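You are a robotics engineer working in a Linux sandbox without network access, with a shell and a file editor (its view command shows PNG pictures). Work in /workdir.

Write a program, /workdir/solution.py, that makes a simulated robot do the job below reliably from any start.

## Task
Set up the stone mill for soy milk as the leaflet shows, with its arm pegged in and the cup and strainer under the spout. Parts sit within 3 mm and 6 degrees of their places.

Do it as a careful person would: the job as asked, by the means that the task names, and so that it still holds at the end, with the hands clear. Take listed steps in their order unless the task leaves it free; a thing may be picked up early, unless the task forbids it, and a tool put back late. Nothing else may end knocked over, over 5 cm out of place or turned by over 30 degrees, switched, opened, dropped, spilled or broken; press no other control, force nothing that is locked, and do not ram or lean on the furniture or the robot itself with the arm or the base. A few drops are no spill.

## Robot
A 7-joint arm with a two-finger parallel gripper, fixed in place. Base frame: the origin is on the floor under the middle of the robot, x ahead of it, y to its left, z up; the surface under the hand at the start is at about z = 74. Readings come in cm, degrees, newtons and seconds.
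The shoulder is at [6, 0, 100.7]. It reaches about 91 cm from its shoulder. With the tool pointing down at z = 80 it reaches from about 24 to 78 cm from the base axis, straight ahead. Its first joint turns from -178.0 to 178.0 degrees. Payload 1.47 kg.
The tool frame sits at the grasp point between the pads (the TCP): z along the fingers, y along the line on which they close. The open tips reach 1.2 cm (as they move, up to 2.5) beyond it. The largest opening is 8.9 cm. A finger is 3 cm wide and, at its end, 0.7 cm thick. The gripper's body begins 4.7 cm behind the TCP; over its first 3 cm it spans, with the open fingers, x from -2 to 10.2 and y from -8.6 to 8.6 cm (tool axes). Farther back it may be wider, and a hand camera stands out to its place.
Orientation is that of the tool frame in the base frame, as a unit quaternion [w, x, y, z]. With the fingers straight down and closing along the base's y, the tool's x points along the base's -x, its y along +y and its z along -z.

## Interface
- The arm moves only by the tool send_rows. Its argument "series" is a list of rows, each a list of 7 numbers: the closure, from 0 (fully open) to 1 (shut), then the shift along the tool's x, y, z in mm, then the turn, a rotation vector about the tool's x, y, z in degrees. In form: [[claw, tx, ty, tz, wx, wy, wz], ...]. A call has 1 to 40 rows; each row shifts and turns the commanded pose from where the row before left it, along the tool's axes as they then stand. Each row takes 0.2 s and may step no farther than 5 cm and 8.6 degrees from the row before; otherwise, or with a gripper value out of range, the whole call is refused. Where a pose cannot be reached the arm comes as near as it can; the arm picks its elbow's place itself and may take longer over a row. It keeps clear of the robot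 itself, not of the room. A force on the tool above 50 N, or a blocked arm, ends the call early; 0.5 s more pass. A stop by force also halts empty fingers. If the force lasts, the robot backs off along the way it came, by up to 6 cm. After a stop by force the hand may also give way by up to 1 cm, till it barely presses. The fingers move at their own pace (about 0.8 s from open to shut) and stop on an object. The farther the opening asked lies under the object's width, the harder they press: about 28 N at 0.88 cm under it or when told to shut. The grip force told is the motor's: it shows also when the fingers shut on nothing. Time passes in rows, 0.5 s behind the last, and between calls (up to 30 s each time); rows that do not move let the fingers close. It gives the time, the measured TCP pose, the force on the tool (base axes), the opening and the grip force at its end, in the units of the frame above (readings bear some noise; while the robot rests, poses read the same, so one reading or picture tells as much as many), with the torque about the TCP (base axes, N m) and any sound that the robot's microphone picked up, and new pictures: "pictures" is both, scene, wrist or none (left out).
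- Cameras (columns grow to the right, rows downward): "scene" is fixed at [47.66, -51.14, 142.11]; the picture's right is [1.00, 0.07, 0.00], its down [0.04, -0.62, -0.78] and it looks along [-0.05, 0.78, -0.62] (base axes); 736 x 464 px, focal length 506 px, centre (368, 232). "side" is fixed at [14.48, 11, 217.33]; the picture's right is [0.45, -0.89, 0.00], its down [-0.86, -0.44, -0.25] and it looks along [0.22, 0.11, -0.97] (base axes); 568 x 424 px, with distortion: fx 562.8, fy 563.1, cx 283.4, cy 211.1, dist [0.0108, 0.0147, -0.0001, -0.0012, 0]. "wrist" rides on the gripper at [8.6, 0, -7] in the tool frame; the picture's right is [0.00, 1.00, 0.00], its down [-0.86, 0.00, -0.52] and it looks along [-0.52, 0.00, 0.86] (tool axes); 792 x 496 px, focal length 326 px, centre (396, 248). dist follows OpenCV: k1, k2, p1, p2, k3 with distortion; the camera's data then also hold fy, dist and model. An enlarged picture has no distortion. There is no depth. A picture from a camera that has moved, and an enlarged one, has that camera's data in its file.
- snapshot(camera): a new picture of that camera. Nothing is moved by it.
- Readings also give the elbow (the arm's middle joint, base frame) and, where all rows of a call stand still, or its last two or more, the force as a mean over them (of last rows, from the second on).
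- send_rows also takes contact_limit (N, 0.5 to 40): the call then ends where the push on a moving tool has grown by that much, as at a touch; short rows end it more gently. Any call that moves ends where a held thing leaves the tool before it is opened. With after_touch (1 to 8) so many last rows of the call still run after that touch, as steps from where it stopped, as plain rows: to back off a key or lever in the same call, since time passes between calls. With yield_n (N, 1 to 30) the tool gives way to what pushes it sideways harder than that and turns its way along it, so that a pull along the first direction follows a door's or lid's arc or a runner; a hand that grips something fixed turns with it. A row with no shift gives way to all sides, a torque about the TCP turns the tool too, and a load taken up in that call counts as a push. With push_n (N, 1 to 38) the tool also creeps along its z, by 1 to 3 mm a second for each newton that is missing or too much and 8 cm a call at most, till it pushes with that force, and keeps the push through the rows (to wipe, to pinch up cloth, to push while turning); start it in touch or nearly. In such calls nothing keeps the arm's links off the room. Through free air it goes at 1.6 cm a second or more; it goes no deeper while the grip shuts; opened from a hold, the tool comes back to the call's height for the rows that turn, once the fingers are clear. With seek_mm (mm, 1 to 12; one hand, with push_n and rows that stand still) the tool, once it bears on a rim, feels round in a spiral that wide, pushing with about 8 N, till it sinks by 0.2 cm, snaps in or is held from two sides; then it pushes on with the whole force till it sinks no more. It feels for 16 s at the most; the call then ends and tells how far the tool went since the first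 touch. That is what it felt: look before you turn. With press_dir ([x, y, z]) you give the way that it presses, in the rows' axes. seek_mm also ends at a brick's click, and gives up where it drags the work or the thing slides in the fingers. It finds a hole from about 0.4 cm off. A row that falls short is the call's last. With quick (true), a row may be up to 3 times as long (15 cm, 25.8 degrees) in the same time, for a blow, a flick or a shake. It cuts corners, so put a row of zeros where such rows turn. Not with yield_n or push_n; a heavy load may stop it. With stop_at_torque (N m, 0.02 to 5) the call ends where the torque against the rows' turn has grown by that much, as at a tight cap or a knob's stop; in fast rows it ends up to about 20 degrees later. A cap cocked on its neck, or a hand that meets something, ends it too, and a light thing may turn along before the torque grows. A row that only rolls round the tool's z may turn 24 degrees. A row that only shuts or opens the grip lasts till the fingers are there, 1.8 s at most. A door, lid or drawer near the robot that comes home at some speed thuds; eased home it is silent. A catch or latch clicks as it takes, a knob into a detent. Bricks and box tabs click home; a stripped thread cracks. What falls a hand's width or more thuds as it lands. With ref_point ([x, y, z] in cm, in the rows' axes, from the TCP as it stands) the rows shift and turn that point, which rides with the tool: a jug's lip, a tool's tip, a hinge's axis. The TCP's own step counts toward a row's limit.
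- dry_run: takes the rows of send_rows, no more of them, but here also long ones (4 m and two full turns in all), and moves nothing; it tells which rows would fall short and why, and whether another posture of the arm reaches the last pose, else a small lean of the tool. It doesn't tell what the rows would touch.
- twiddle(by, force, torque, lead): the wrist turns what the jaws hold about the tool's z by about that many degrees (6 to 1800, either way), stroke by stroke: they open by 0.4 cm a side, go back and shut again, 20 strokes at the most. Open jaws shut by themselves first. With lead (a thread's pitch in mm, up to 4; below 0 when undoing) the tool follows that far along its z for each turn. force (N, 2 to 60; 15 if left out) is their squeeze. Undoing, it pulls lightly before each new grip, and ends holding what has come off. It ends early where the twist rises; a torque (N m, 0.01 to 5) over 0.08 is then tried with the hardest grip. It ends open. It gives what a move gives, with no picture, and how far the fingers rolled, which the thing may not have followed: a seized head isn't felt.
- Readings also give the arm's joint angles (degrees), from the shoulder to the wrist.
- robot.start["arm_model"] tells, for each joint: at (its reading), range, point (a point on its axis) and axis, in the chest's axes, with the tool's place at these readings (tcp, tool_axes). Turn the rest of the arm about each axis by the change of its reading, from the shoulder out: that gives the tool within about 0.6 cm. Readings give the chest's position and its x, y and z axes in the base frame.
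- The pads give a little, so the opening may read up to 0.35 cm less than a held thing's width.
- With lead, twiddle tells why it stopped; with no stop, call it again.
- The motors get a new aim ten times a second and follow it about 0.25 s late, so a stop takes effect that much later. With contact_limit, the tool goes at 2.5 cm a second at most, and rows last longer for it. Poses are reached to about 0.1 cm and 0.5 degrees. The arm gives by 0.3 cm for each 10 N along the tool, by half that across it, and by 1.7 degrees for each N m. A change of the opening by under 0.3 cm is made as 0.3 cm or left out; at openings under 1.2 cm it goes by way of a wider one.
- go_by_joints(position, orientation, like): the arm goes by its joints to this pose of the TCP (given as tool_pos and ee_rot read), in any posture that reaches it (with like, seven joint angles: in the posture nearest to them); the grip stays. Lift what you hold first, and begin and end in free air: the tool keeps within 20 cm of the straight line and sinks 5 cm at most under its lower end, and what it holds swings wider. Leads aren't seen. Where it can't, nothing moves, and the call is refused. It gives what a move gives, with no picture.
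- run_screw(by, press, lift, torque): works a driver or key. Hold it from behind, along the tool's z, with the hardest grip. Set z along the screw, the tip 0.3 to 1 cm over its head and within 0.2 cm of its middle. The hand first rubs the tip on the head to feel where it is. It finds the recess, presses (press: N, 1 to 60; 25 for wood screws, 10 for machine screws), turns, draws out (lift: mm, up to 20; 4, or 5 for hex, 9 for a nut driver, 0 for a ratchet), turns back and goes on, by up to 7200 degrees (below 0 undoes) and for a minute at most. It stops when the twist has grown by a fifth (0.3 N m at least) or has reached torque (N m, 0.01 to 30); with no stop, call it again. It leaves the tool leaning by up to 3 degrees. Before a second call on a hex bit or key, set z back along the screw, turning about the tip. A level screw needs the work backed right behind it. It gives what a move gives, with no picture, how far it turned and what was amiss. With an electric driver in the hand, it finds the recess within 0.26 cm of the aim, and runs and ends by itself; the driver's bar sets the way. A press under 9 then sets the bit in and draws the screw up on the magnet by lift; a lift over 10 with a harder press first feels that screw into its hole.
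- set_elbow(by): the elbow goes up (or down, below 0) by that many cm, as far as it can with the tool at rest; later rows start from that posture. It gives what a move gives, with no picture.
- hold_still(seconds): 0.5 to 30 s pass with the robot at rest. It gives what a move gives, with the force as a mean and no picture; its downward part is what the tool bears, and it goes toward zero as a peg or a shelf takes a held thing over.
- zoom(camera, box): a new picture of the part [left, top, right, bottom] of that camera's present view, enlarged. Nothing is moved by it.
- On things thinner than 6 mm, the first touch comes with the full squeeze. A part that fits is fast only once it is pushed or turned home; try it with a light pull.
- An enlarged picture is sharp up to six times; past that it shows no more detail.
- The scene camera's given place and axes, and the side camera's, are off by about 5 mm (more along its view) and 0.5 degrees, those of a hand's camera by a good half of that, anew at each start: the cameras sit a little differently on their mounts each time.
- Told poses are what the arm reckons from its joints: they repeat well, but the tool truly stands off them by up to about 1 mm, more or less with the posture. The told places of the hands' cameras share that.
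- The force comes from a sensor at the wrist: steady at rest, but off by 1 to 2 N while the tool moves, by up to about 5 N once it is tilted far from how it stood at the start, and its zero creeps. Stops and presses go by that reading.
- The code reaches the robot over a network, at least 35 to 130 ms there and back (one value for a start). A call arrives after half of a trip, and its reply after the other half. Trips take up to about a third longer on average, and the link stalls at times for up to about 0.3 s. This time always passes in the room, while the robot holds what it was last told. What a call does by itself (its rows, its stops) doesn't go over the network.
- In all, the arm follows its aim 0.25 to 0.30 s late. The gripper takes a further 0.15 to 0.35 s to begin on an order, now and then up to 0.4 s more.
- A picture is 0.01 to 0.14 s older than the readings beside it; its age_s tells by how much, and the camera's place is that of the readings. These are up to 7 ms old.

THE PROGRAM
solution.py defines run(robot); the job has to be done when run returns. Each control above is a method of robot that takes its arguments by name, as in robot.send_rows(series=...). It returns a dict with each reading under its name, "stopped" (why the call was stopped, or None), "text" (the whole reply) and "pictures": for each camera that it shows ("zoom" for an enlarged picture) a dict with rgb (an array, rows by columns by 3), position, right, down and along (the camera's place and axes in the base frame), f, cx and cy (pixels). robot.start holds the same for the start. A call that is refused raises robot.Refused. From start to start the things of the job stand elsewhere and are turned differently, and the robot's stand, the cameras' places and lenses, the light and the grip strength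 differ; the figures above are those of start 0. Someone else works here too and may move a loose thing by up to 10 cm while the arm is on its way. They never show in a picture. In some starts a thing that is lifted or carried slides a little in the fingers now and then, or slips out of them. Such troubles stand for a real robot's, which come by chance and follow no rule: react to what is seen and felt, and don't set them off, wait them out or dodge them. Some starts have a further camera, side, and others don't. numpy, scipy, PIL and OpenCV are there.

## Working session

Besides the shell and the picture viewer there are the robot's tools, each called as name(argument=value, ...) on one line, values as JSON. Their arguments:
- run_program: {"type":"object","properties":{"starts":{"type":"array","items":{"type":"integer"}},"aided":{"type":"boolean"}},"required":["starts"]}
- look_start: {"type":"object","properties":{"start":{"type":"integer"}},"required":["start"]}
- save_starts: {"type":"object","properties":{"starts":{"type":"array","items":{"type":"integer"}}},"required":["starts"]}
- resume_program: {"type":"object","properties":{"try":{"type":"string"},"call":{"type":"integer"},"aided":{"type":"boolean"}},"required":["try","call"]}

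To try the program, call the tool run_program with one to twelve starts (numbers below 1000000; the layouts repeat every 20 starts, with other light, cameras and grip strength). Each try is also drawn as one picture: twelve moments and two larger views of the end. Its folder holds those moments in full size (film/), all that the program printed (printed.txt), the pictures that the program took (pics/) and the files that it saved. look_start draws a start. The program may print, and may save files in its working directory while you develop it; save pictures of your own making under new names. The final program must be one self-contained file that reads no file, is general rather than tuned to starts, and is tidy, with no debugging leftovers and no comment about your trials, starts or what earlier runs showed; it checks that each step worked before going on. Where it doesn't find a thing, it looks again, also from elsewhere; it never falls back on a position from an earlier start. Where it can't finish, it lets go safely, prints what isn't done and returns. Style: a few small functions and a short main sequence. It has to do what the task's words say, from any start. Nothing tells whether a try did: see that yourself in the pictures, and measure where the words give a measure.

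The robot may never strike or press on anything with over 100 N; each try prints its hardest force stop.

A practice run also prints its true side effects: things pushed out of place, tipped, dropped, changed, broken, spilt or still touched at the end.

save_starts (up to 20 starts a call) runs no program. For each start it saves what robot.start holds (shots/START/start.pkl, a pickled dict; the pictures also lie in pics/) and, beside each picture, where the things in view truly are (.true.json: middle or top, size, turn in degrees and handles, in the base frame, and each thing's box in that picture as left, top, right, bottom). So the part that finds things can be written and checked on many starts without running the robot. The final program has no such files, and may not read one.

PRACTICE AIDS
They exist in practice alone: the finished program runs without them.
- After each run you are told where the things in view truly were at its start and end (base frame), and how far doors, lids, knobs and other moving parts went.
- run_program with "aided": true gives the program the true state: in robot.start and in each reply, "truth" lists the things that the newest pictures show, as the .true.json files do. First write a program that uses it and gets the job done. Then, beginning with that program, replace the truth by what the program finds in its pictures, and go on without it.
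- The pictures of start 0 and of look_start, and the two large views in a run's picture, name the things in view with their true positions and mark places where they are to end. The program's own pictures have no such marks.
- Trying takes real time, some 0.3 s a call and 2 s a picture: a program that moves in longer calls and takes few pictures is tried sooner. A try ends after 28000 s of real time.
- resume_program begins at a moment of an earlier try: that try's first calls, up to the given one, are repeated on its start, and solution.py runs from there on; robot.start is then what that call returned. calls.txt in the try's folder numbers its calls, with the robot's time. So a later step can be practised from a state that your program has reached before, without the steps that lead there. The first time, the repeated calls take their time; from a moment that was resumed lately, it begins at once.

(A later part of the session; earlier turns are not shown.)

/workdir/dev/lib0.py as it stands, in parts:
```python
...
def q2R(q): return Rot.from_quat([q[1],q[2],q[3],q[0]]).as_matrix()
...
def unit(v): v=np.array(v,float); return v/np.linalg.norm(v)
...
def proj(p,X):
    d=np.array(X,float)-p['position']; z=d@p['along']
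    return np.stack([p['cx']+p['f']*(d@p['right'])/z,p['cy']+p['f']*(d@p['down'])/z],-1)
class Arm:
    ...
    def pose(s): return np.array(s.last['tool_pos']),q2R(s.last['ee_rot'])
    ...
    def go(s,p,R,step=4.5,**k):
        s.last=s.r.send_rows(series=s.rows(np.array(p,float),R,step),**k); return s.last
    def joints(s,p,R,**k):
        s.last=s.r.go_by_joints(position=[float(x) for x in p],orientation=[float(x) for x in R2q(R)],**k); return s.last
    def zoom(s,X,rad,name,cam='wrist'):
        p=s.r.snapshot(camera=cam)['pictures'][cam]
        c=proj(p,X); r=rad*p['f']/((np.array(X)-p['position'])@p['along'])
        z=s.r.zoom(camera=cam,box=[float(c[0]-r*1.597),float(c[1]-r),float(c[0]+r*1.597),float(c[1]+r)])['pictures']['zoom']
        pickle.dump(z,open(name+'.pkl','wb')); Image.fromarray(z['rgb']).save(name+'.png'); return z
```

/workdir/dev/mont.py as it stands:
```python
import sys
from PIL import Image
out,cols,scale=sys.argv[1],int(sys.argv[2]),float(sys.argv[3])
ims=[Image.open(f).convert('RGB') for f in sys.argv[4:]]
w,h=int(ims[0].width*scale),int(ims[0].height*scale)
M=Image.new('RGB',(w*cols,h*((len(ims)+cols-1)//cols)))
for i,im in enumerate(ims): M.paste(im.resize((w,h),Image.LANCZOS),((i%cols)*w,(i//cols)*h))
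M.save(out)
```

View /tmp/a.png

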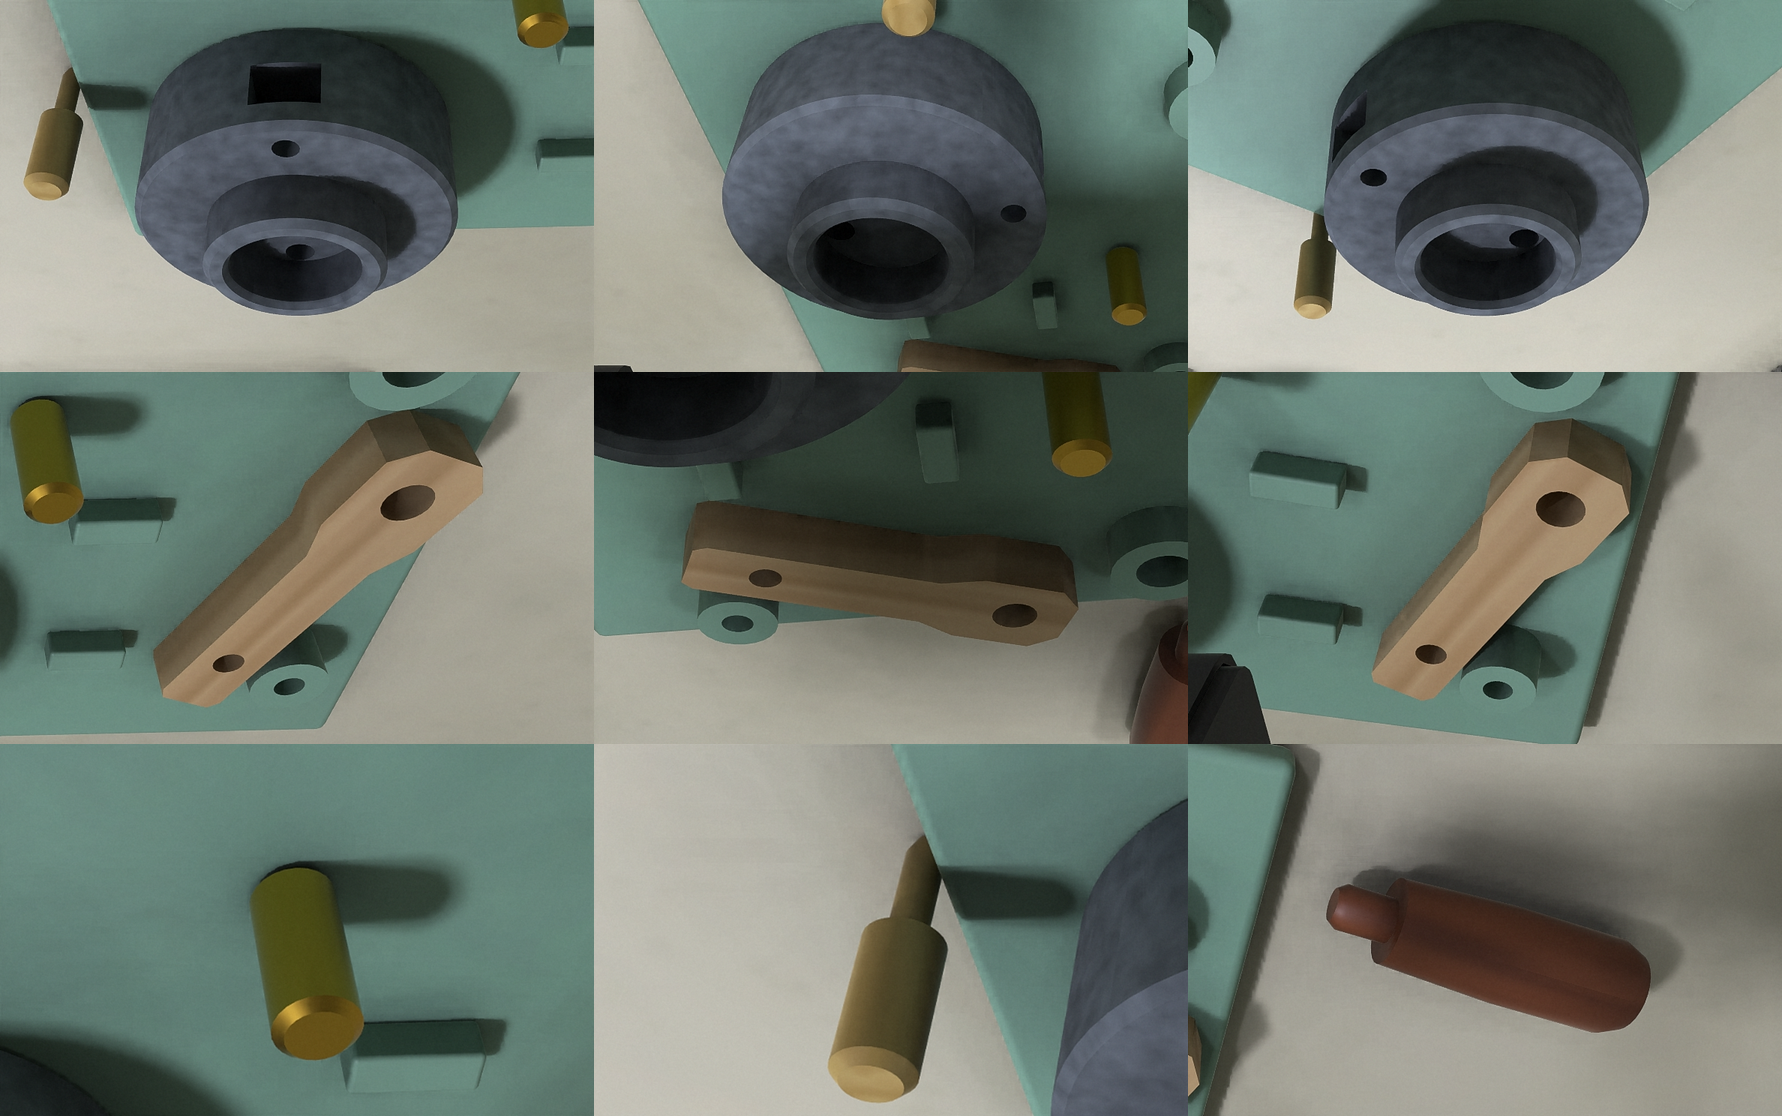

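View /tmp/b.png

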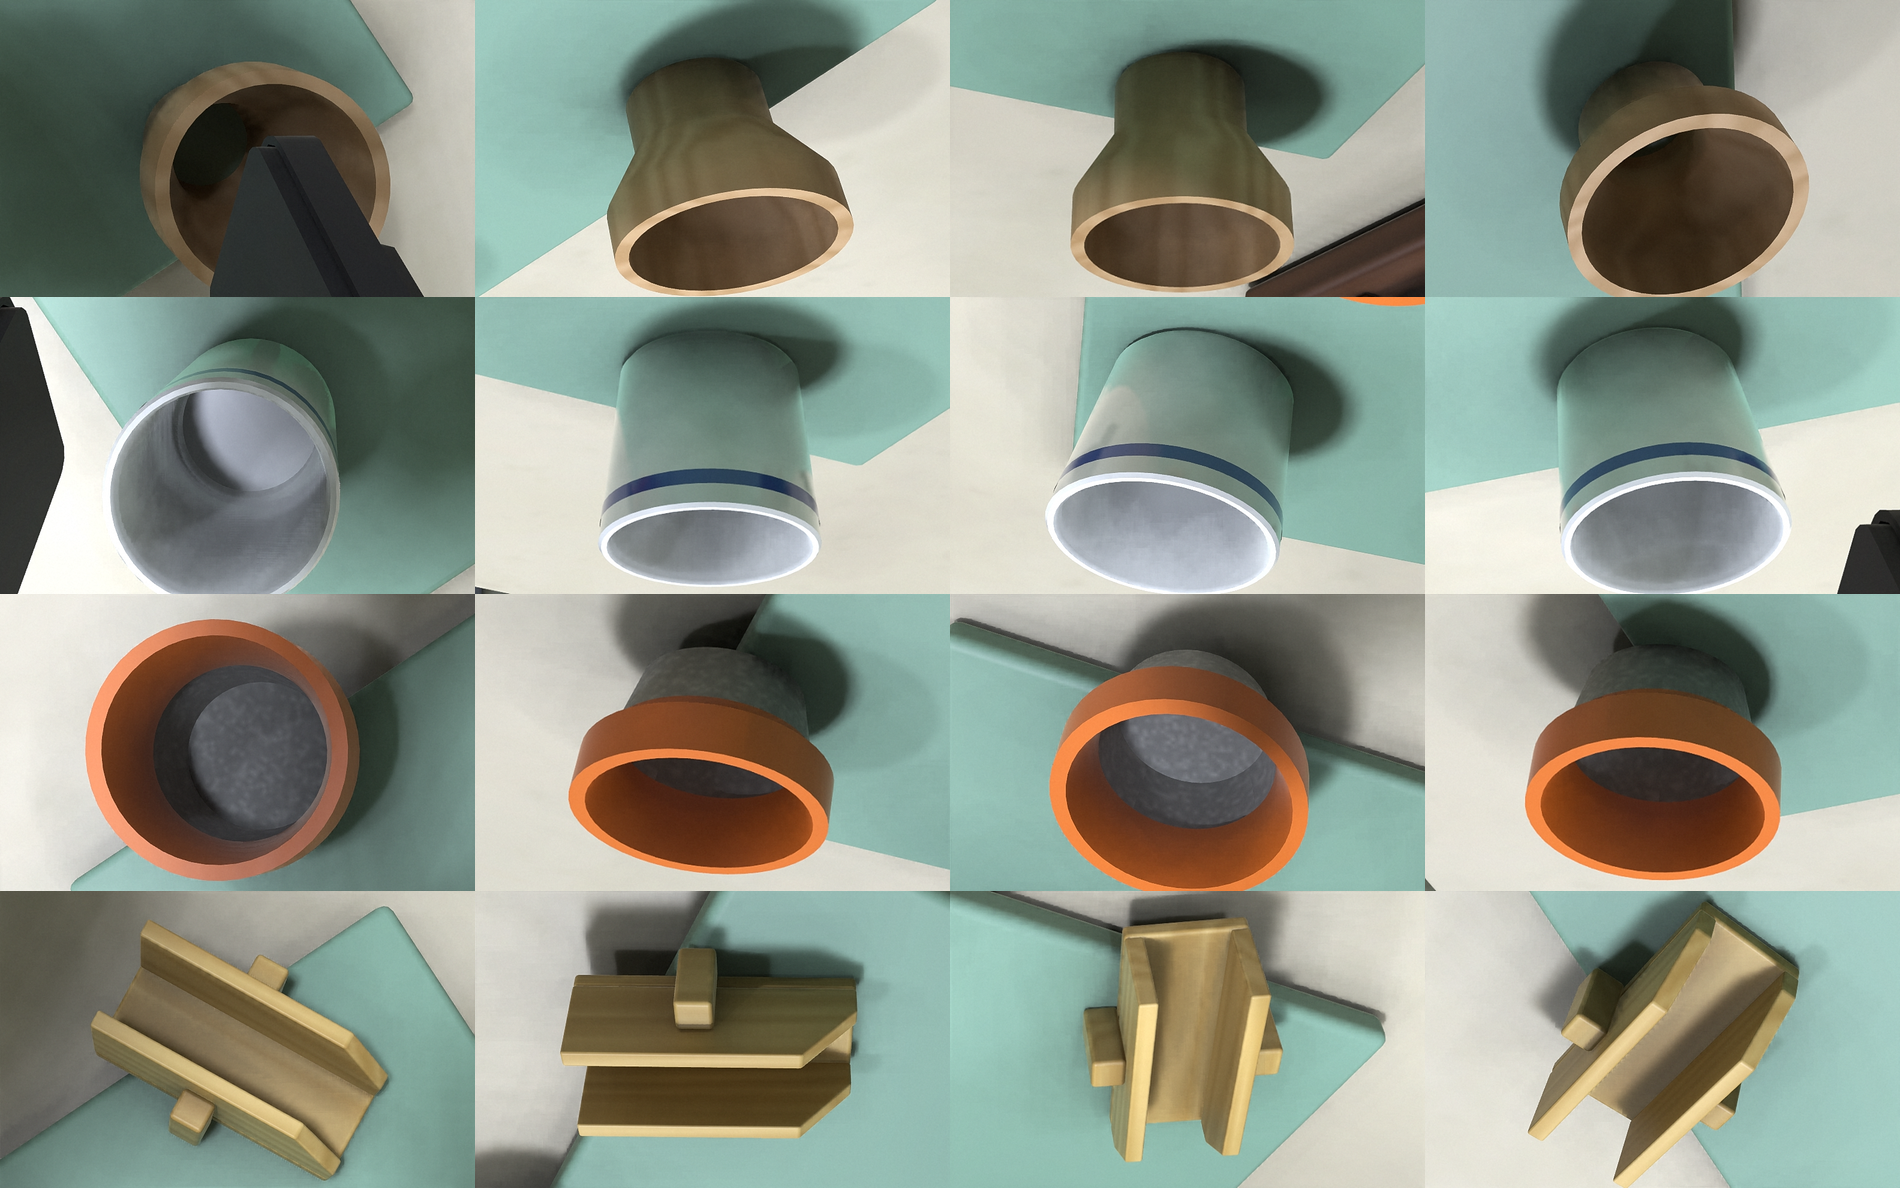

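```bash
cd /workdir; cat dev/lib0.py > solution.py; cat >> solution.py <<'E'
def run(robot):
    A=Arm(robot)
    S=robot.start['pictures']['scene']; print({k:v for k,v in S.items() if k!='rgb'})
    p=np.array([42,2,112.]); v=unit(p-S['position'])
    z=unit(np.array([0,0,-1.])-v*(v@[0,0,-1.]))
    def shot(nm,rad,off=0,cam='scene'):
        P,R=A.pose(); X=P+R[:,2]*off
        cc=proj(S,X); r=rad*S['f']/((X-S['position'])@S['along'])
        zz=robot.zoom(camera='scene',box=[float(cc[0]-r*1.586),float(cc[1]-r),float(cc[0]+r*1.586),float(cc[1]+r)])['pictures']['zoom']
        pickle.dump((zz,A.last),open(nm+'.pkl','wb')); Image.fromarray(zz['rgb']).save(nm+'.png')
    def claw(c):
        A.claw=c; A.last=robot.send_rows(series=[[c,0,0,0,0,0,0]]*3); print(c,A.last['grip_width'],A.last['grip_force'],A.last['clock'])
    def wshot(nm):
        zz=robot.zoom(camera='wrist',box=[196,246,596,496])['pictures']['zoom']
        pickle.dump((zz,A.last),open(nm+'.pkl','wb')); Image.fromarray(zz['rgb']).save(nm+'.png')
    Ra=np.array([-v,np.cross(z,-v),z]).T
    Rb=np.array([v,np.cross(z,v),z]).T
    y=v; Rc=np.array([np.cross(y,z),y,z]).T
    for nm,R in (('front',Rb),('side',Rc)):
        try: r=A.joints(p,R)
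        except robot.Refused as e: print(e); continue
        print(r['text'])
        shot(nm+'_big',17,-11)
        for c in (0,.3,.55,.85,1):
            claw(c); shot(f'{nm}_{c}',5.5,-2)
            if nm=='front': wshot(f'w_{c}')
        claw(0)
    print(robot.dry_run(series=[[0,0,0,100,0,0,0],[0,900,0,0,0,0,0]]))
    P,R=A.pose()
    r=A.go(P+[3,2,-2],R); print(r); print(P+[3,2,-2])
    for i in range(4):
        r=robot.send_rows(series=[[0,0,0,0,0,0,0]]); print(r['tool_pos'],r['ee_rot'],r['clock'])
    for i in range(4):
        r=robot.send_rows(series=[[0,0.3,0,0,0,0,0]]); print(r['tool_pos'],r['ee_rot'],r['clock'])
    r=robot.hold_still(seconds=.5); print(r['text'])
E
```

```text
(no output)
```

run_program(starts=[2])

```text
start 2: the program crashed; ended at 3 s after 2 calls; force stops 0; side effects: none; picture: runs/005_start2/film.png
truly, at the start (base frame, cm): stone mill basin middle [44.7, 32.1, 79.9], turned 63.0 degrees; brass pivot middle [28.1, 63.5, 74.6], turned 50.0 degrees; top millstone middle [30.3, 49.9, 77.5], turned -141.0 degrees; mill arm middle [17.7, 47.2, 75.7], turned -103.0 degrees; locking peg middle [19.1, 63.0, 76.2], turned -8.0 degrees; mill handle middle [31.8, 61.8, 75.4], turned 130.0 degrees; bean hopper middle [59.2, 18.0, 77.4], turned 84.0 degrees; soy milk cup middle [75.1, 10.4, 77.6], turned -83.0 degrees; pulp strainer middle [61.6, 1.5, 76.7], turned 59.0 degrees; bamboo spout middle [55.7, 9.4, 76.2], turned -6.0 degrees; green draining board middle [24.4, 51.6, 75.2], turned -51.0 degrees
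truly, at the end (base frame, cm): stone mill basin middle [44.7, 32.1, 79.9], turned 63.0 degrees; brass pivot middle [28.1, 63.5, 74.6], turned 50.0 degrees; top millstone middle [30.3, 49.9, 77.5], turned -141.0 degrees; mill arm middle [17.7, 47.2, 75.7], turned -103.0 degrees; locking peg middle [19.1, 63.0, 76.2], turned -8.0 degrees; mill handle middle [31.8, 61.8, 75.4], turned 130.0 degrees; bean hopper middle [59.2, 18.0, 77.4], turned 84.0 degrees; soy milk cup middle [75.1, 10.4, 77.6], turned -83.0 degrees; pulp strainer middle [61.6, 1.5, 76.7], turned 59.0 degrees; bamboo spout middle [55.7, 9.4, 76.2], turned -6.0 degrees
{'position': array([ 29.69, -32.12, 158.35]), 'right': array([ 0.9739, -0.2271,  0.    ]), 'down': array([-0.1765, -0.757 , -0.6292]), 'along': array([ 0.1429,  0.6127, -0.7773]), 'f': 637.4, 'cx': 368.0, 'cy': 232.0, 'age_s': 0.04}
clock: 2.6
tool_pos: [41.96, 2.0, 112.01]
ee_rot: [0.251, 0.735, 0.517, -0.359]
wrist_force: [-0.2, 0.3, 0.0]
wrist_torque: [-0.05, -0.03, 0.05]
grip_width: 8.87
grip_force: 0.0
joint angles: [29.9, 1.3, -1.9, 99.2, -36.5, 117.5, -48.1]
elbow: [11.2, 2.81, 129.89]
chest position: [0.01, 0.01, 100.7]
chest axes: [[1.0, 0.0, 0.0], [0.0, 1.0, 0.0], [0.0, 0.0, 1.0]]
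Traceback (most recent call last):
  File "solution.py", line 63, in run
    shot(nm+'_big',17,-11)
    ~~~~^^^^^^^^^^^^^^^^^^
  File "solution.py", line 49, in shot
    zz=robot.zoom(camera='scene',box=[float(cc[0]-r*1.586),float(cc[1]-r),float(cc[0]+r*1.586),float(cc[1]+r)])['pictures']['zoom']
       ~~~~~~~~~~^^^^^^^^^^^^^^^^^^^^^^^^^^^^^^^^^^^^^^^^^^^^^^^^^^^^^^^^^^^^^^^^^^^^^^^^^^^^^^^^^^^^^^^^^^^^^^
Refused: -58.272554284921185 is not a number from 0 to 464
```

```bash
cd /workdir; python3 - <<'E'
s=open('solution.py').read()
s=s.replace("box=[float(cc[0]-r*1.586),float(cc[1]-r),float(cc[0]+r*1.586),float(cc[1]+r)]","box=np.clip([cc[0]-r*1.586,cc[1]-r,cc[0]+r*1.586,cc[1]+r],0,[736,464,736,464]).tolist()").replace("p=np.array([42,2,112.])","p=np.array([42,2,100.])")
open('solution.py','w').write(s)
E
```

```text
(no output)
```

run_program(starts=[2], aided=true)

```text
start 2: the program ran to its end; ended at 39 s after 42 calls; force stops 0; side effects: none; picture: runs/006_start2/film.png
truly, at the start (base frame, cm): stone mill basin middle [44.7, 32.1, 79.9], turned 63.0 degrees; brass pivot middle [28.1, 63.5, 74.6], turned 50.0 degrees; top millstone middle [30.3, 49.9, 77.5], turned -141.0 degrees; mill arm middle [17.7, 47.2, 75.7], turned -103.0 degrees; locking peg middle [19.1, 63.0, 76.2], turned -8.0 degrees; mill handle middle [31.8, 61.8, 75.4], turned 130.0 degrees; bean hopper middle [59.2, 18.0, 77.4], turned 84.0 degrees; soy milk cup middle [75.1, 10.4, 77.6], turned -83.0 degrees; pulp strainer middle [61.6, 1.5, 76.7], turned 59.0 degrees; bamboo spout middle [55.7, 9.4, 76.2], turned -6.0 degrees; green draining board middle [24.4, 51.6, 75.2], turned -51.0 degrees
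truly, at the end (base frame, cm): stone mill basin middle [44.7, 32.1, 79.9], turned 63.0 degrees; brass pivot middle [28.1, 63.5, 74.6], turned 50.0 degrees; top millstone middle [30.3, 49.9, 77.5], turned -141.0 degrees; mill arm middle [17.7, 47.2, 75.7], turned -103.0 degrees; locking peg middle [19.1, 63.0, 76.2], turned -8.0 degrees; mill handle middle [31.8, 61.8, 75.4], turned 130.0 degrees; bean hopper middle [59.2, 18.0, 77.4], turned 84.0 degrees; soy milk cup middle [75.1, 10.4, 77.6], turned -83.0 degrees; pulp strainer middle [61.6, 1.5, 76.7], turned 59.0 degrees; bamboo spout middle [55.7, 9.4, 76.2], turned -6.0 degrees; green draining board middle [66.3, 8.8, 74.5], turned -41.0 degrees
300.0, -50.0], 'chest position': [0.01, 0.01, 100.7], 'chest axes': [[1.0, 0.0, 0.0], [0.0, 1.0, 0.0], [0.0, 0.0, 1.0]], 'truth': [{'name': 'stone mill basin', 'centre': [44.7, 32.1, 79.9], 'size': [26.3, 17.0, 11.8], 'yaw': 63.0, 'tilt': 0, 'foot_top_z': [74.0, 85.8]}, {'name': 'brass pivot', 'centre': [28.1, 63.5, 74.6], 'size': [1.2, 1.2, 2.8], 'yaw': 50.0, 'tilt': 90, 'foot_top_z': [73.8, 75.3]}, {'name': 'top millstone', 'centre': [30.3, 49.9, 77.5], 'size': [9.4, 9.4, 5.1], 'yaw': -141.0, 'tilt': 0, 'foot_top_z': [75.0, 80.1]}, {'name': 'mill arm', 'centre': [17.7, 47.2, 75.7], 'size': [9.6, 2.6, 1.3], 'yaw': -103.0, 'tilt': 0, 'foot_top_z': [75.0, 76.3]}, {'name': 'locking peg', 'centre': [19.1, 63.0, 76.2], 'size': [1.2, 1.2, 4.5], 'yaw': -8.0, 'tilt': 0, 'foot_top_z': [74.0, 78.5]}, {'name': 'mill handle', 'centre': [31.8, 61.8, 75.4], 'size': [2.2, 2.2, 7.3], 'yaw': 130.0, 'tilt': 76, 'foot_top_z': [73.3, 77.6]}, {'name': 'bean hopper', 'centre': [59.2, 18.0, 77.4], 'size': [5.8, 5.8, 4.9], 'yaw': 84.0, 'tilt': 0, 'foot_top_z': [75.0, 79.9]}, {'name': 'soy milk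 cup', 'centre': [75.1, 10.4, 77.6], 'size': [5.8, 5.8, 5.2], 'yaw': -83.0, 'tilt': 0, 'foot_top_z': [75.0, 80.2]}, {'name': 'pulp strainer', 'centre': [61.6, 1.5, 76.7], 'size': [5.8, 5.8, 3.4], 'yaw': 59.0, 'tilt': 0, 'foot_top_z': [75.0, 78.4]}, {'name': 'bamboo spout', 'centre': [55.7, 9.4, 76.2], 'size': [6.2, 4.1, 2.5], 'yaw': -6.0, 'tilt': 0, 'foot_top_z': [75.0, 77.5]}, {'name': 'green draining board', 'centre': [66.3, 8.8, 74.5], 'size': [23.0, 19.0, 1.0], 'yaw': -41.0, 'tilt': 0, 'foot_top_z': [74.0, 75.0]}], 'pictures': {}}
[44.97  4.04 97.97]
[45.01, 4.03, 97.99] [-0.084, 0.152, 0.861, -0.477] 32.3
[45.01, 4.03, 98.0] [-0.084, 0.152, 0.861, -0.477] 33.1
[45.01, 4.03, 97.99] [-0.084, 0.152, 0.861, -0.477] 33.9
[45.01, 4.03, 97.99] [-0.084, 0.152, 0.861, -0.477] 34.7
[45.01, 4.03, 97.99] [-0.084, 0.152, 0.861, -0.477] 35.5
[44.92, 4.02, 98.0] [-0.084, 0.152, 0.861, -0.477] 36.3
[44.93, 4.02, 98.0] [-0.084, 0.152, 0.861, -0.477] 37.1
[44.92, 4.02, 98.0] [-0.084, 0.152, 0.861, -0.477] 37.9
clock: 39.0
tool_pos: [44.93, 4.02, 98.0]
ee_rot: [-0.084, 0.152, 0.861, -0.477]
wrist_force: [-0.5, 0.6, 0.2]
mean force: [-0.49, 0.6, 0.06]
wrist_torque: [-0.05, -0.06, 0.09]
grip_width: 8.87
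grip_force: 0.1
joint angles: [19.3, 16.2, 10.4, 105.0, -37.3, 107.0, -124.3]
elbow: [18.09, 5.2, 127.39]
chest position: [0.01, 0.01, 100.7]
chest axes: [[1.0, 0.0, 0.0], [0.0, 1.0, 0.0], [0.0, 0.0, 1.0]]
```

```bash
cd /workdir; R=runs/006_start2; grep -v "^chest\|^elbow\|^wrist_\|^grip\|^clock" $R/printed.txt | cut -c1-900 | head -24; python3 dev/mont.py /tmp/a.png 3 0.85 $R/front_big.png $R/front_0.png $R/front_0.85.png $R/side_big.png $R/side_0.png $R/side_0.85.png $R/w_0.png $R/w_0.55.png $R/w_0.85.png
```

```text
{'position': array([ 29.69, -32.12, 158.35]), 'right': array([ 0.9739, -0.2271,  0.    ]), 'down': array([-0.1765, -0.757 , -0.6292]), 'along': array([ 0.1429,  0.6127, -0.7773]), 'f': 637.4, 'cx': 368.0, 'cy': 232.0, 'age_s': 0.04}
tool_pos: [42.05, 1.97, 100.02]
ee_rot: [0.28, 0.715, 0.502, -0.399]
joint angles: [32.6, 8.4, -4.7, 112.3, -35.9, 105.7, -37.3]
0 8.87 0.2 4.3
0.3 6.19 0.1 6.7
0.55 4.01 0.1 8.8
0.85 1.29 0.1 11.2
1 0.0 20.7 13.5
0 8.87 0.1 16.3
tool_pos: [41.97, 2.05, 99.97]
ee_rot: [-0.084, 0.151, 0.861, -0.478]
joint angles: [18.5, 8.4, 10.2, 112.2, -36.8, 106.7, -125.8]
0 8.87 0.1 20.3
0.3 6.15 0.0 22.3
0.55 3.94 0.1 24.4
0.85 1.36 0.1 26.3
1 0.0 19.7 28.1
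0 8.87 0.0 30.6
{'stopped': None, 'text': "would fall short: row 2 (row 2: the arm would meet the robot's body; short by 65.5 cm and 0.0 degrees; another posture of the arm reaches the last pose)", 'would fall short': "row 2 (row 2: the arm would meet the robot's body; short by 65.5 cm and 0.0 degrees; another posture of the arm reaches the last pose)", 'truth': [{'name': 'stone mill basin', 'centre': [44.7, 32.1, 79.9], 'size': [26.3, 17.0, 11.8], 'yaw': 63.0, 'tilt': 0, 'foot_top_z': [74.0, 85.8]}, {'name': 'brass pivot', 'centre': [28.1, 63.5, 74.6], 'size': [1.2, 1.2, 2.8], 'yaw': 50.0, 'tilt': 90, 'foot_top_z': [73.8, 75.3]}, {'name': 'top millstone', 'centre': [30.3, 49.9, 77.5], 'size': [9.4, 9.4, 5.1], 'yaw': -141.0, 'tilt': 0, 'foot_top_z': [75.0, 80.1]}, {'name': 'mill arm', 'centre': [17.7, 47.2, 75.7], 'size': [9.6, 2.6, 1.3], 'yaw': -103.0, 'tilt': 0, 'foot_top_z': [75.0, 76.3]}, {'name': '
{'stopped': None, 'text': "clock: 31.5\ntool_pos: [45.08, 4.02, 98.02]\nee_rot: [-0.085, 0.153, 0.861, -0.477]\nwrist_force: [-0.3, 0.6, 0.0]\nwrist_torque: [-0.07, -0.04, 0.09]\ngrip_width: 8.87\ngrip_force: 0.1\njoint angles: [19.3, 16.5, 10.3, 104.6, -37.4, 107.2, -124.4]\nelbow: [18.21, 5.3, 127.31]\njoints allow a turn about the tool's z of: [300.0, -50.0]\nchest position: [0.01, 0.01, 100.7]\nchest axes: [[1.0, 0.0, 0.0], [0.0, 1.0, 0.0], [0.0, 0.0, 1.0]]", 'clock': 31.5, 'tool_pos': [45.08, 4.02, 98.02], 'ee_rot': [-0.085, 0.153, 0.861, -0.477], 'wrist_force': [-0.3, 0.6, 0.0], 'wrist_torque': [-0.07, -0.04, 0.09], 'grip_width': 8.87, 'grip_force': 0.1, 'joint angles': [19.3, 16.5, 10.3, 104.6, -37.4, 107.2, -124.4], 'elbow': [18.21, 5.3, 127.31], "joints allow a turn about the tool's z of": [300.0, -50.0], 'chest position': [0.01, 0.01, 100.7], 'chest axes': [[1.0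, 0.0, 0.0], [0.
[44.97  4.04 97.97]
[45.01, 4.03, 97.99] [-0.084, 0.152, 0.861, -0.477] 32.3
[45.01, 4.03, 98.0] [-0.084, 0.152, 0.861, -0.477] 33.1
```

View /tmp/a.png

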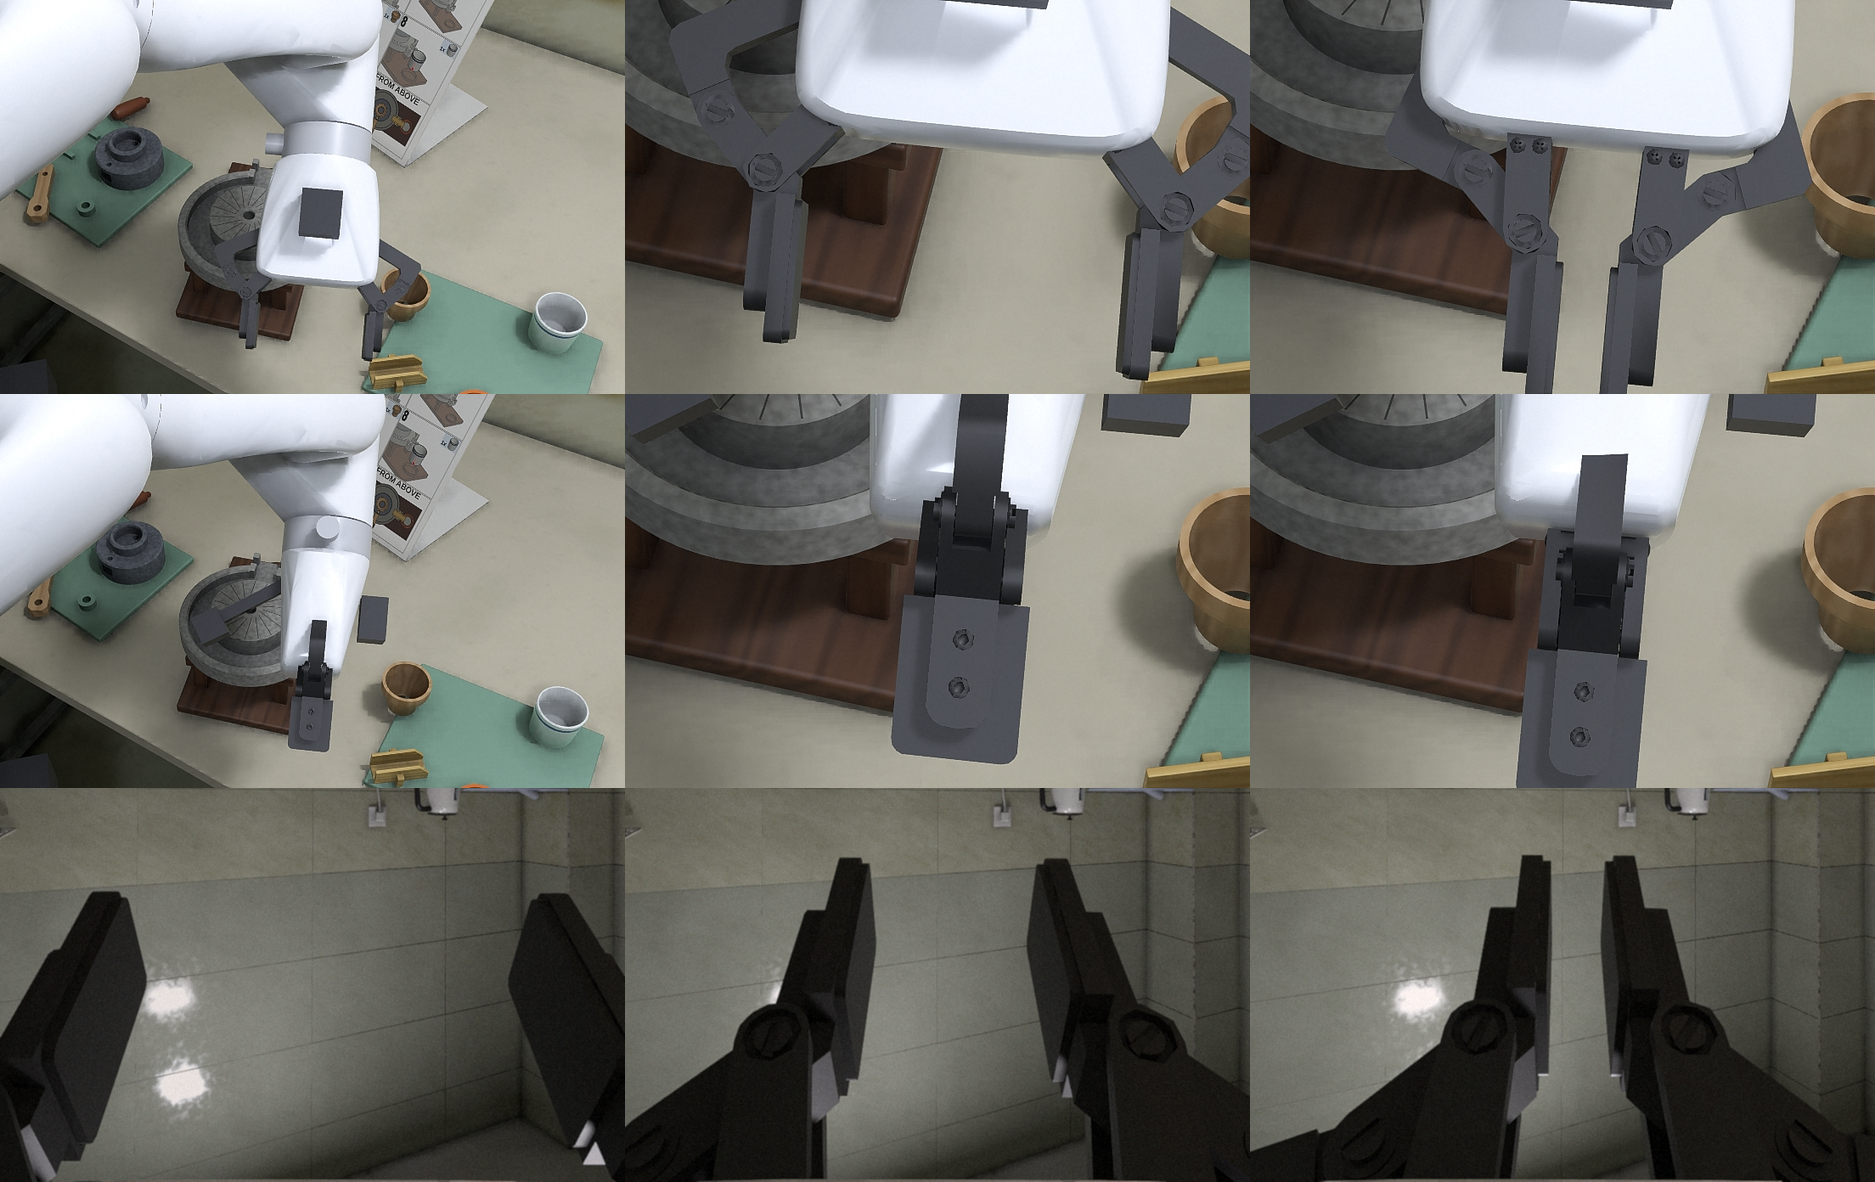

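```bash
cd /workdir
cat > dev/ba.py <<'E'
import sys,glob,pickle,numpy as np,cv2
sys.path.insert(0,'dev')
from lib0 import *
from scipy.optimize import least_squares
for i in range(0,20,3):
    s=pickle.load(open(f'shots/{i}/start.pkl','rb')); w=s['pictures']['wrist']; R=q2R(s['ee_rot'])
    print(i,np.round(R.T@(w['position']-s['tool_pos']),2),np.round(R.T@w['along'],3),np.round(R.T@w['right'],3),w['f'])
print([ (i,c) for i in range(20) for c,w in pickle.load(open(f'shots/{i}/start.pkl','rb'))['pictures'].items() if 'dist' in w and c!='side'])
sift=cv2.SIFT_create(4000,contrastThreshold=0.008)
V=[]
for f in sorted(glob.glob('runs/004_start6/v*.pkl')):
    if not any(k in f for k in('basin','hole','notch','ring','mat','stone','full')): continue
    z,r=pickle.load(open(f,'rb')); k,d=sift.detectAndCompute(cv2.cvtColor(z['rgb'],cv2.COLOR_RGB2GRAY),None)
    u=np.array([x.pt for x in k]); ray=np.c_[(u[:,0]+.5-z['cx'])/z['f'],(u[:,1]+.5-z['cy'])/z['f'],np.ones(len(u))]
    V.append(dict(id=int(f.split('/v')[1][:2]),ray=ray,d=d,R=np.c_[z['right'],z['down'],z['along']],p=z['position'],f=z['f']))
M=[]
bf=cv2.BFMatcher()
for a in range(len(V)):
  for b in range(a):
    A,B=V[a],V[b]
    if A['id']==B['id'] or not .6<A['f']/B['f']<1.66: continue
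    m=[x for x,y in bf.knnMatch(A['d'],B['d'],2) if x.distance<.7*y.distance]
    if len(m)<8: continue
    ra=A['ray'][[x.queryIdx for x in m]]; rb=B['ray'][[x.trainIdx for x in m]]
    n=np.cross(ra@A['R'].T,rb@B['R'].T); n/=np.linalg.norm(n,axis=1)[:,None]+1e-9
    e=n@(A['p']-B['p']); ok=abs(e)<.8
    da,db=ra@A['R'].T,rb@B['R'].T; t=np.einsum('ij,ij->i',np.cross(B['p']-A['p'],db),n)/np.linalg.norm(np.cross(da,db),axis=1)
    X=A['p']+da*t[:,None]; ok&=(X[:,2]>72)&(X[:,2]<102)&(t>10)
    if ok.sum()>=8: M.append((A,B,ra[ok],rb[ok]))
print(len(M),sum(len(m[2]) for m in M))
def res(x,per):
    out=[]
    def cam(A):
        R=A['R']@Rot.from_rotvec(x[3:6]).as_matrix(); p=A['p']+A['R']@x[:3]
        if per: k=x[9+6*A['id']:15+6*A['id']]; p=p+k[:3]; R=Rot.from_rotvec(k[3:]).as_matrix()@R
        return p,R
    for A,B,ra,rb in M:
        pa,Ra=cam(A); pb,Rb=cam(B); s=np.array([1+x[6],1+x[6],1])
        n=np.cross((ra*s)@Ra.T,(rb*s)@Rb.T); n/=np.linalg.norm(n,axis=1)[:,None]
        out.append(n@(pa-pb)/.02)
    out.append(x[:3]/.3); out.append(x[3:6]/.006); out.append(x[6:9]/.003)
    if per: out.append((x[9:].reshape(-1,6)/[.04,.04,.04,.001,.001,.001]).ravel())
    return np.concatenate(out)
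r=least_squares(res,np.zeros(9),args=(0,),loss='soft_l1'); print(np.round(r.x[:3],3),np.degrees(r.x[3:6]).round(3),r.x[6],np.median(abs(r.fun))*.02)
r=least_squares(res,np.r_[r.x,np.zeros(84)],args=(1,),loss='soft_l1',x_scale='jac'); print(np.round(r.x[:3],3),np.degrees(r.x[3:6]).round(3),r.x[6],np.median(abs(r.fun))*.02)
print((r.x[9:].reshape(-1,6)*[1,1,1,57,57,57]).round(3)); np.save('dev/cal004.npy',r.x)
E
time python3 dev/ba.py
```

```text
0 [ 8.7  -0.09 -7.04] [-0.516 -0.001  0.856] [-0.002  1.    -0.001] 326.4
3 [ 8.61  0.06 -7.03] [-0.518  0.001  0.855] [-0.001  1.    -0.002] 326.4
6 [ 8.7  0.1 -7. ] [-0.518 -0.001  0.856] [-0.001  1.     0.   ] 326.4
9 [ 8.67 -0.12 -7.02] [-0.518 -0.001  0.855] [0.002 1.    0.002] 326.4
12 [ 8.66  0.09 -7.04] [-0.516  0.     0.856] [-0.  1. -0.] 326.4
15 [ 8.63  0.08 -7.01] [-0.516  0.     0.856] [-0.001  1.    -0.001] 326.4
18 [ 8.72  0.01 -7.02] [-0.516 -0.     0.857] [0.    1.    0.001] 326.4
[]
99 3644
[ 0.012 -0.406 -0.361] [-0.234  0.143 -0.291] 0.0011370444031694568 0.024478201710629324
[-0.047 -0.487 28.029] [-0.175  0.223 -0.313] 0.0009231542583792374 0.0036981849372837994
[[ 4.5000e-02 -5.3000e-02 -3.1140e+00  2.1000e-02 -3.5000e-02 -1.0000e-03]
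 [-1.1300e-01  5.2000e-02 -3.1310e+00  2.4300e-01 -1.5000e-02  3.7000e-02]
 [-1.3600e-01  1.0000e-03 -3.0900e+00 -1.1000e-02  1.1000e-02 -3.0000e-03]
 [-2.5000e-02  3.2000e-02 -4.8340e+00 -1.1000e-02 -2.5000e-02 -1.3200e-01]
 [-1.1100e-01  6.0000e-02 -4.7260e+00 -3.7000e-02  8.1000e-02  1.2600e-01]
 [ 3.3000e-02  2.4000e-02 -4.8100e+00 -6.0000e-02  5.2000e-02  2.0000e-03]
 [ 2.3092e+01 -1.6843e+01  4.0580e+00  0.0000e+00 -2.0000e-03 -2.7000e-02]
 [ 2.6602e+01 -1.6724e+01  4.1690e+00  4.0000e-03  2.0000e-03 -6.0000e-03]
 [ 2.2660e+01 -1.4580e+01  4.2570e+00 -0.0000e+00 -4.0000e-03 -5.0000e-03]
 [ 3.6279e+01 -2.5274e+01  7.7870e+00 -2.0000e-03 -6.0000e-03 -1.0000e-03]
 [ 0.0000e+00 -0.0000e+00  0.0000e+00 -0.0000e+00  0.0000e+00  0.0000e+00]
 [-8.6300e+00  2.5200e+01  2.7350e+00  1.5000e-02 -6.5000e-02 -3.0000e-03]
 [-7.7820e+00  2.3584e+01  2.8650e+00  4.0000e-03  1.2000e-02  1.5000e-02]
 [ 0.0000e+00  0.0000e+00  0.0000e+00  0.0000e+00  0.0000e+00  0.0000e+00]]
real	0m29.627s
user	0m39.172s
sys	0m0.600s
```

```bash
cd /workdir; cat > dev/t1.py <<'E'
import sys,glob,pickle,numpy as np,cv2
sys.path.insert(0,'dev')
from lib0 import *
for f in sorted(glob.glob('runs/004_start6/v*full.pkl'))+sorted(glob.glob('runs/006_start2/w_*.pkl')):
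    w,s=pickle.load(open(f,'rb')); R=q2R(s['ee_rot']); R=Rot.from_matrix(R).as_matrix()
    print(f[-12:],np.round(R.T@(w['position']-s['tool_pos']),2),np.round(R.T@w['along'],4),np.round(R.T@w['right'],4),w['age_s'])
# gripper overlay grid
out=[]
for nm,ax in (('side_big',0),('front_big',1)):
    z,s=pickle.load(open(f'runs/006_start2/{nm}.pkl','rb')); R=q2R(s['ee_rot']); p=np.array(s['tool_pos'])
    u=np.arange(-15,15,.03); v=np.arange(-27,4,.03); U,W=np.meshgrid(u,v)
    X=p+U[...,None]*R[:,ax]+W[...,None]*R[:,2]; uv=proj(z,X).astype(np.float32)
    im=cv2.remap(z['rgb'],uv[...,0],uv[...,1],cv2.INTER_CUBIC)
    for a in range(-14,15,2):
        x=int((a+15)/.03); cv2.line(im,(x,0),(x,2000),(255,0,0) if a else (0,255,0),1); cv2.putText(im,str(a),(x,15),0,.5,(255,255,0),1)
    for a in range(-26,4,2):
        x=int((a+27)/.03); cv2.line(im,(0,x),(2000,x),(255,0,0) if a else (0,255,0),1); cv2.putText(im,str(a),(0,x),0,.5,(255,255,0),1)
    out.append(im)
Image.fromarray(np.hstack(out)).resize((1600,827)).save('/tmp/a.png')
E
python3 dev/t1.py
```

```text
v00_full.pkl [ 8.52  0.02 -7.03] [-5.17e-01 -3.00e-04  8.56e-01] [-4.0000e-04  1.0001e+00 -0.0000e+00] 0.096
v01_full.pkl [ 8.71 -0.01 -6.98] [-5.196e-01  7.000e-04  8.544e-01] [ 2.000e-04  9.999e-01 -7.000e-04] 0.096
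v02_full.pkl [ 8.62 -0.1  -7.01] [-0.5171  0.0022  0.8559] [ 0.001  1.    -0.002] 0.075
v03_full.pkl [ 8.62  0.1  -7.04] [-5.185e-01  1.000e-04  8.550e-01] [5.e-04 1.e+00 3.e-04] 0.072
v04_full.pkl [ 8.55  0.07 -6.97] [-0.5181 -0.0019  0.8553] [5.0000e-04 1.0001e+00 2.5000e-03] 0.07
v05_full.pkl [ 8.7  -0.02 -7.02] [-0.5187  0.001   0.8549] [-3.0e-04  1.0e+00 -1.3e-03] 0.07
v06_full.pkl [ 8.61  0.07 -6.98] [-0.5189 -0.002   0.8548] [0.0012 1.     0.0032] 0.082
v07_full.pkl [ 8.54  0.02 -7.03] [-5.156e-01 -3.000e-04  8.568e-01] [-3.e-04  1.e+00  1.e-04] 0.09
v08_full.pkl [ 8.73  0.06 -7.03] [-5.201e-01 -1.000e-04  8.540e-01] [-0.0022  1.     -0.0013] 0.08
v09_full.pkl [ 8.59  0.1  -7.01] [-0.518  -0.0017  0.8554] [-8.0e-04  1.0e+00  1.5e-03] 0.065
v10_full.pkl [ 8.69  0.15 -6.96] [-0.5203 -0.0025  0.8539] [-0.0013  1.      0.0021] 0.07
v11_full.pkl [ 8.71  0.04 -7.03] [-0.5174 -0.0022  0.8557] [-0.0021  0.9999  0.0013] 0.08
v12_full.pkl [ 8.61  0.08 -7.02] [-0.5181 -0.0012  0.8554] [0.001  1.     0.0019] 0.085
v13_full.pkl [ 8.72 -0.05 -7.03] [-0.5179  0.0026  0.8554] [ 0.      1.     -0.0032] 0.064
t2/w_0.3.pkl [ 8.65  0.01 -7.08] [-5.193e-01 -6.000e-04  8.546e-01] [-7.0000e-04  1.0001e+00  2.0000e-04] 0.045
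2/w_0.55.pkl [ 8.65  0.01 -7.08] [-5.193e-01 -6.000e-04  8.546e-01] [-7.0000e-04  1.0001e+00  2.0000e-04] 0.039
2/w_0.85.pkl [ 8.66  0.   -7.09] [-5.193e-01 -6.000e-04  8.546e-01] [-7.e-04  1.e+00  3.e-04] 0.032
art2/w_0.pkl [ 8.65  0.01 -7.08] [-5.193e-01 -6.000e-04  8.546e-01] [-7.0000e-04  1.0001e+00  2.0000e-04] 0.042
art2/w_1.pkl [ 8.65  0.01 -7.08] [-5.193e-01 -6.000e-04  8.546e-01] [-7.0000e-04  1.0001e+00  2.0000e-04] 0.025
```

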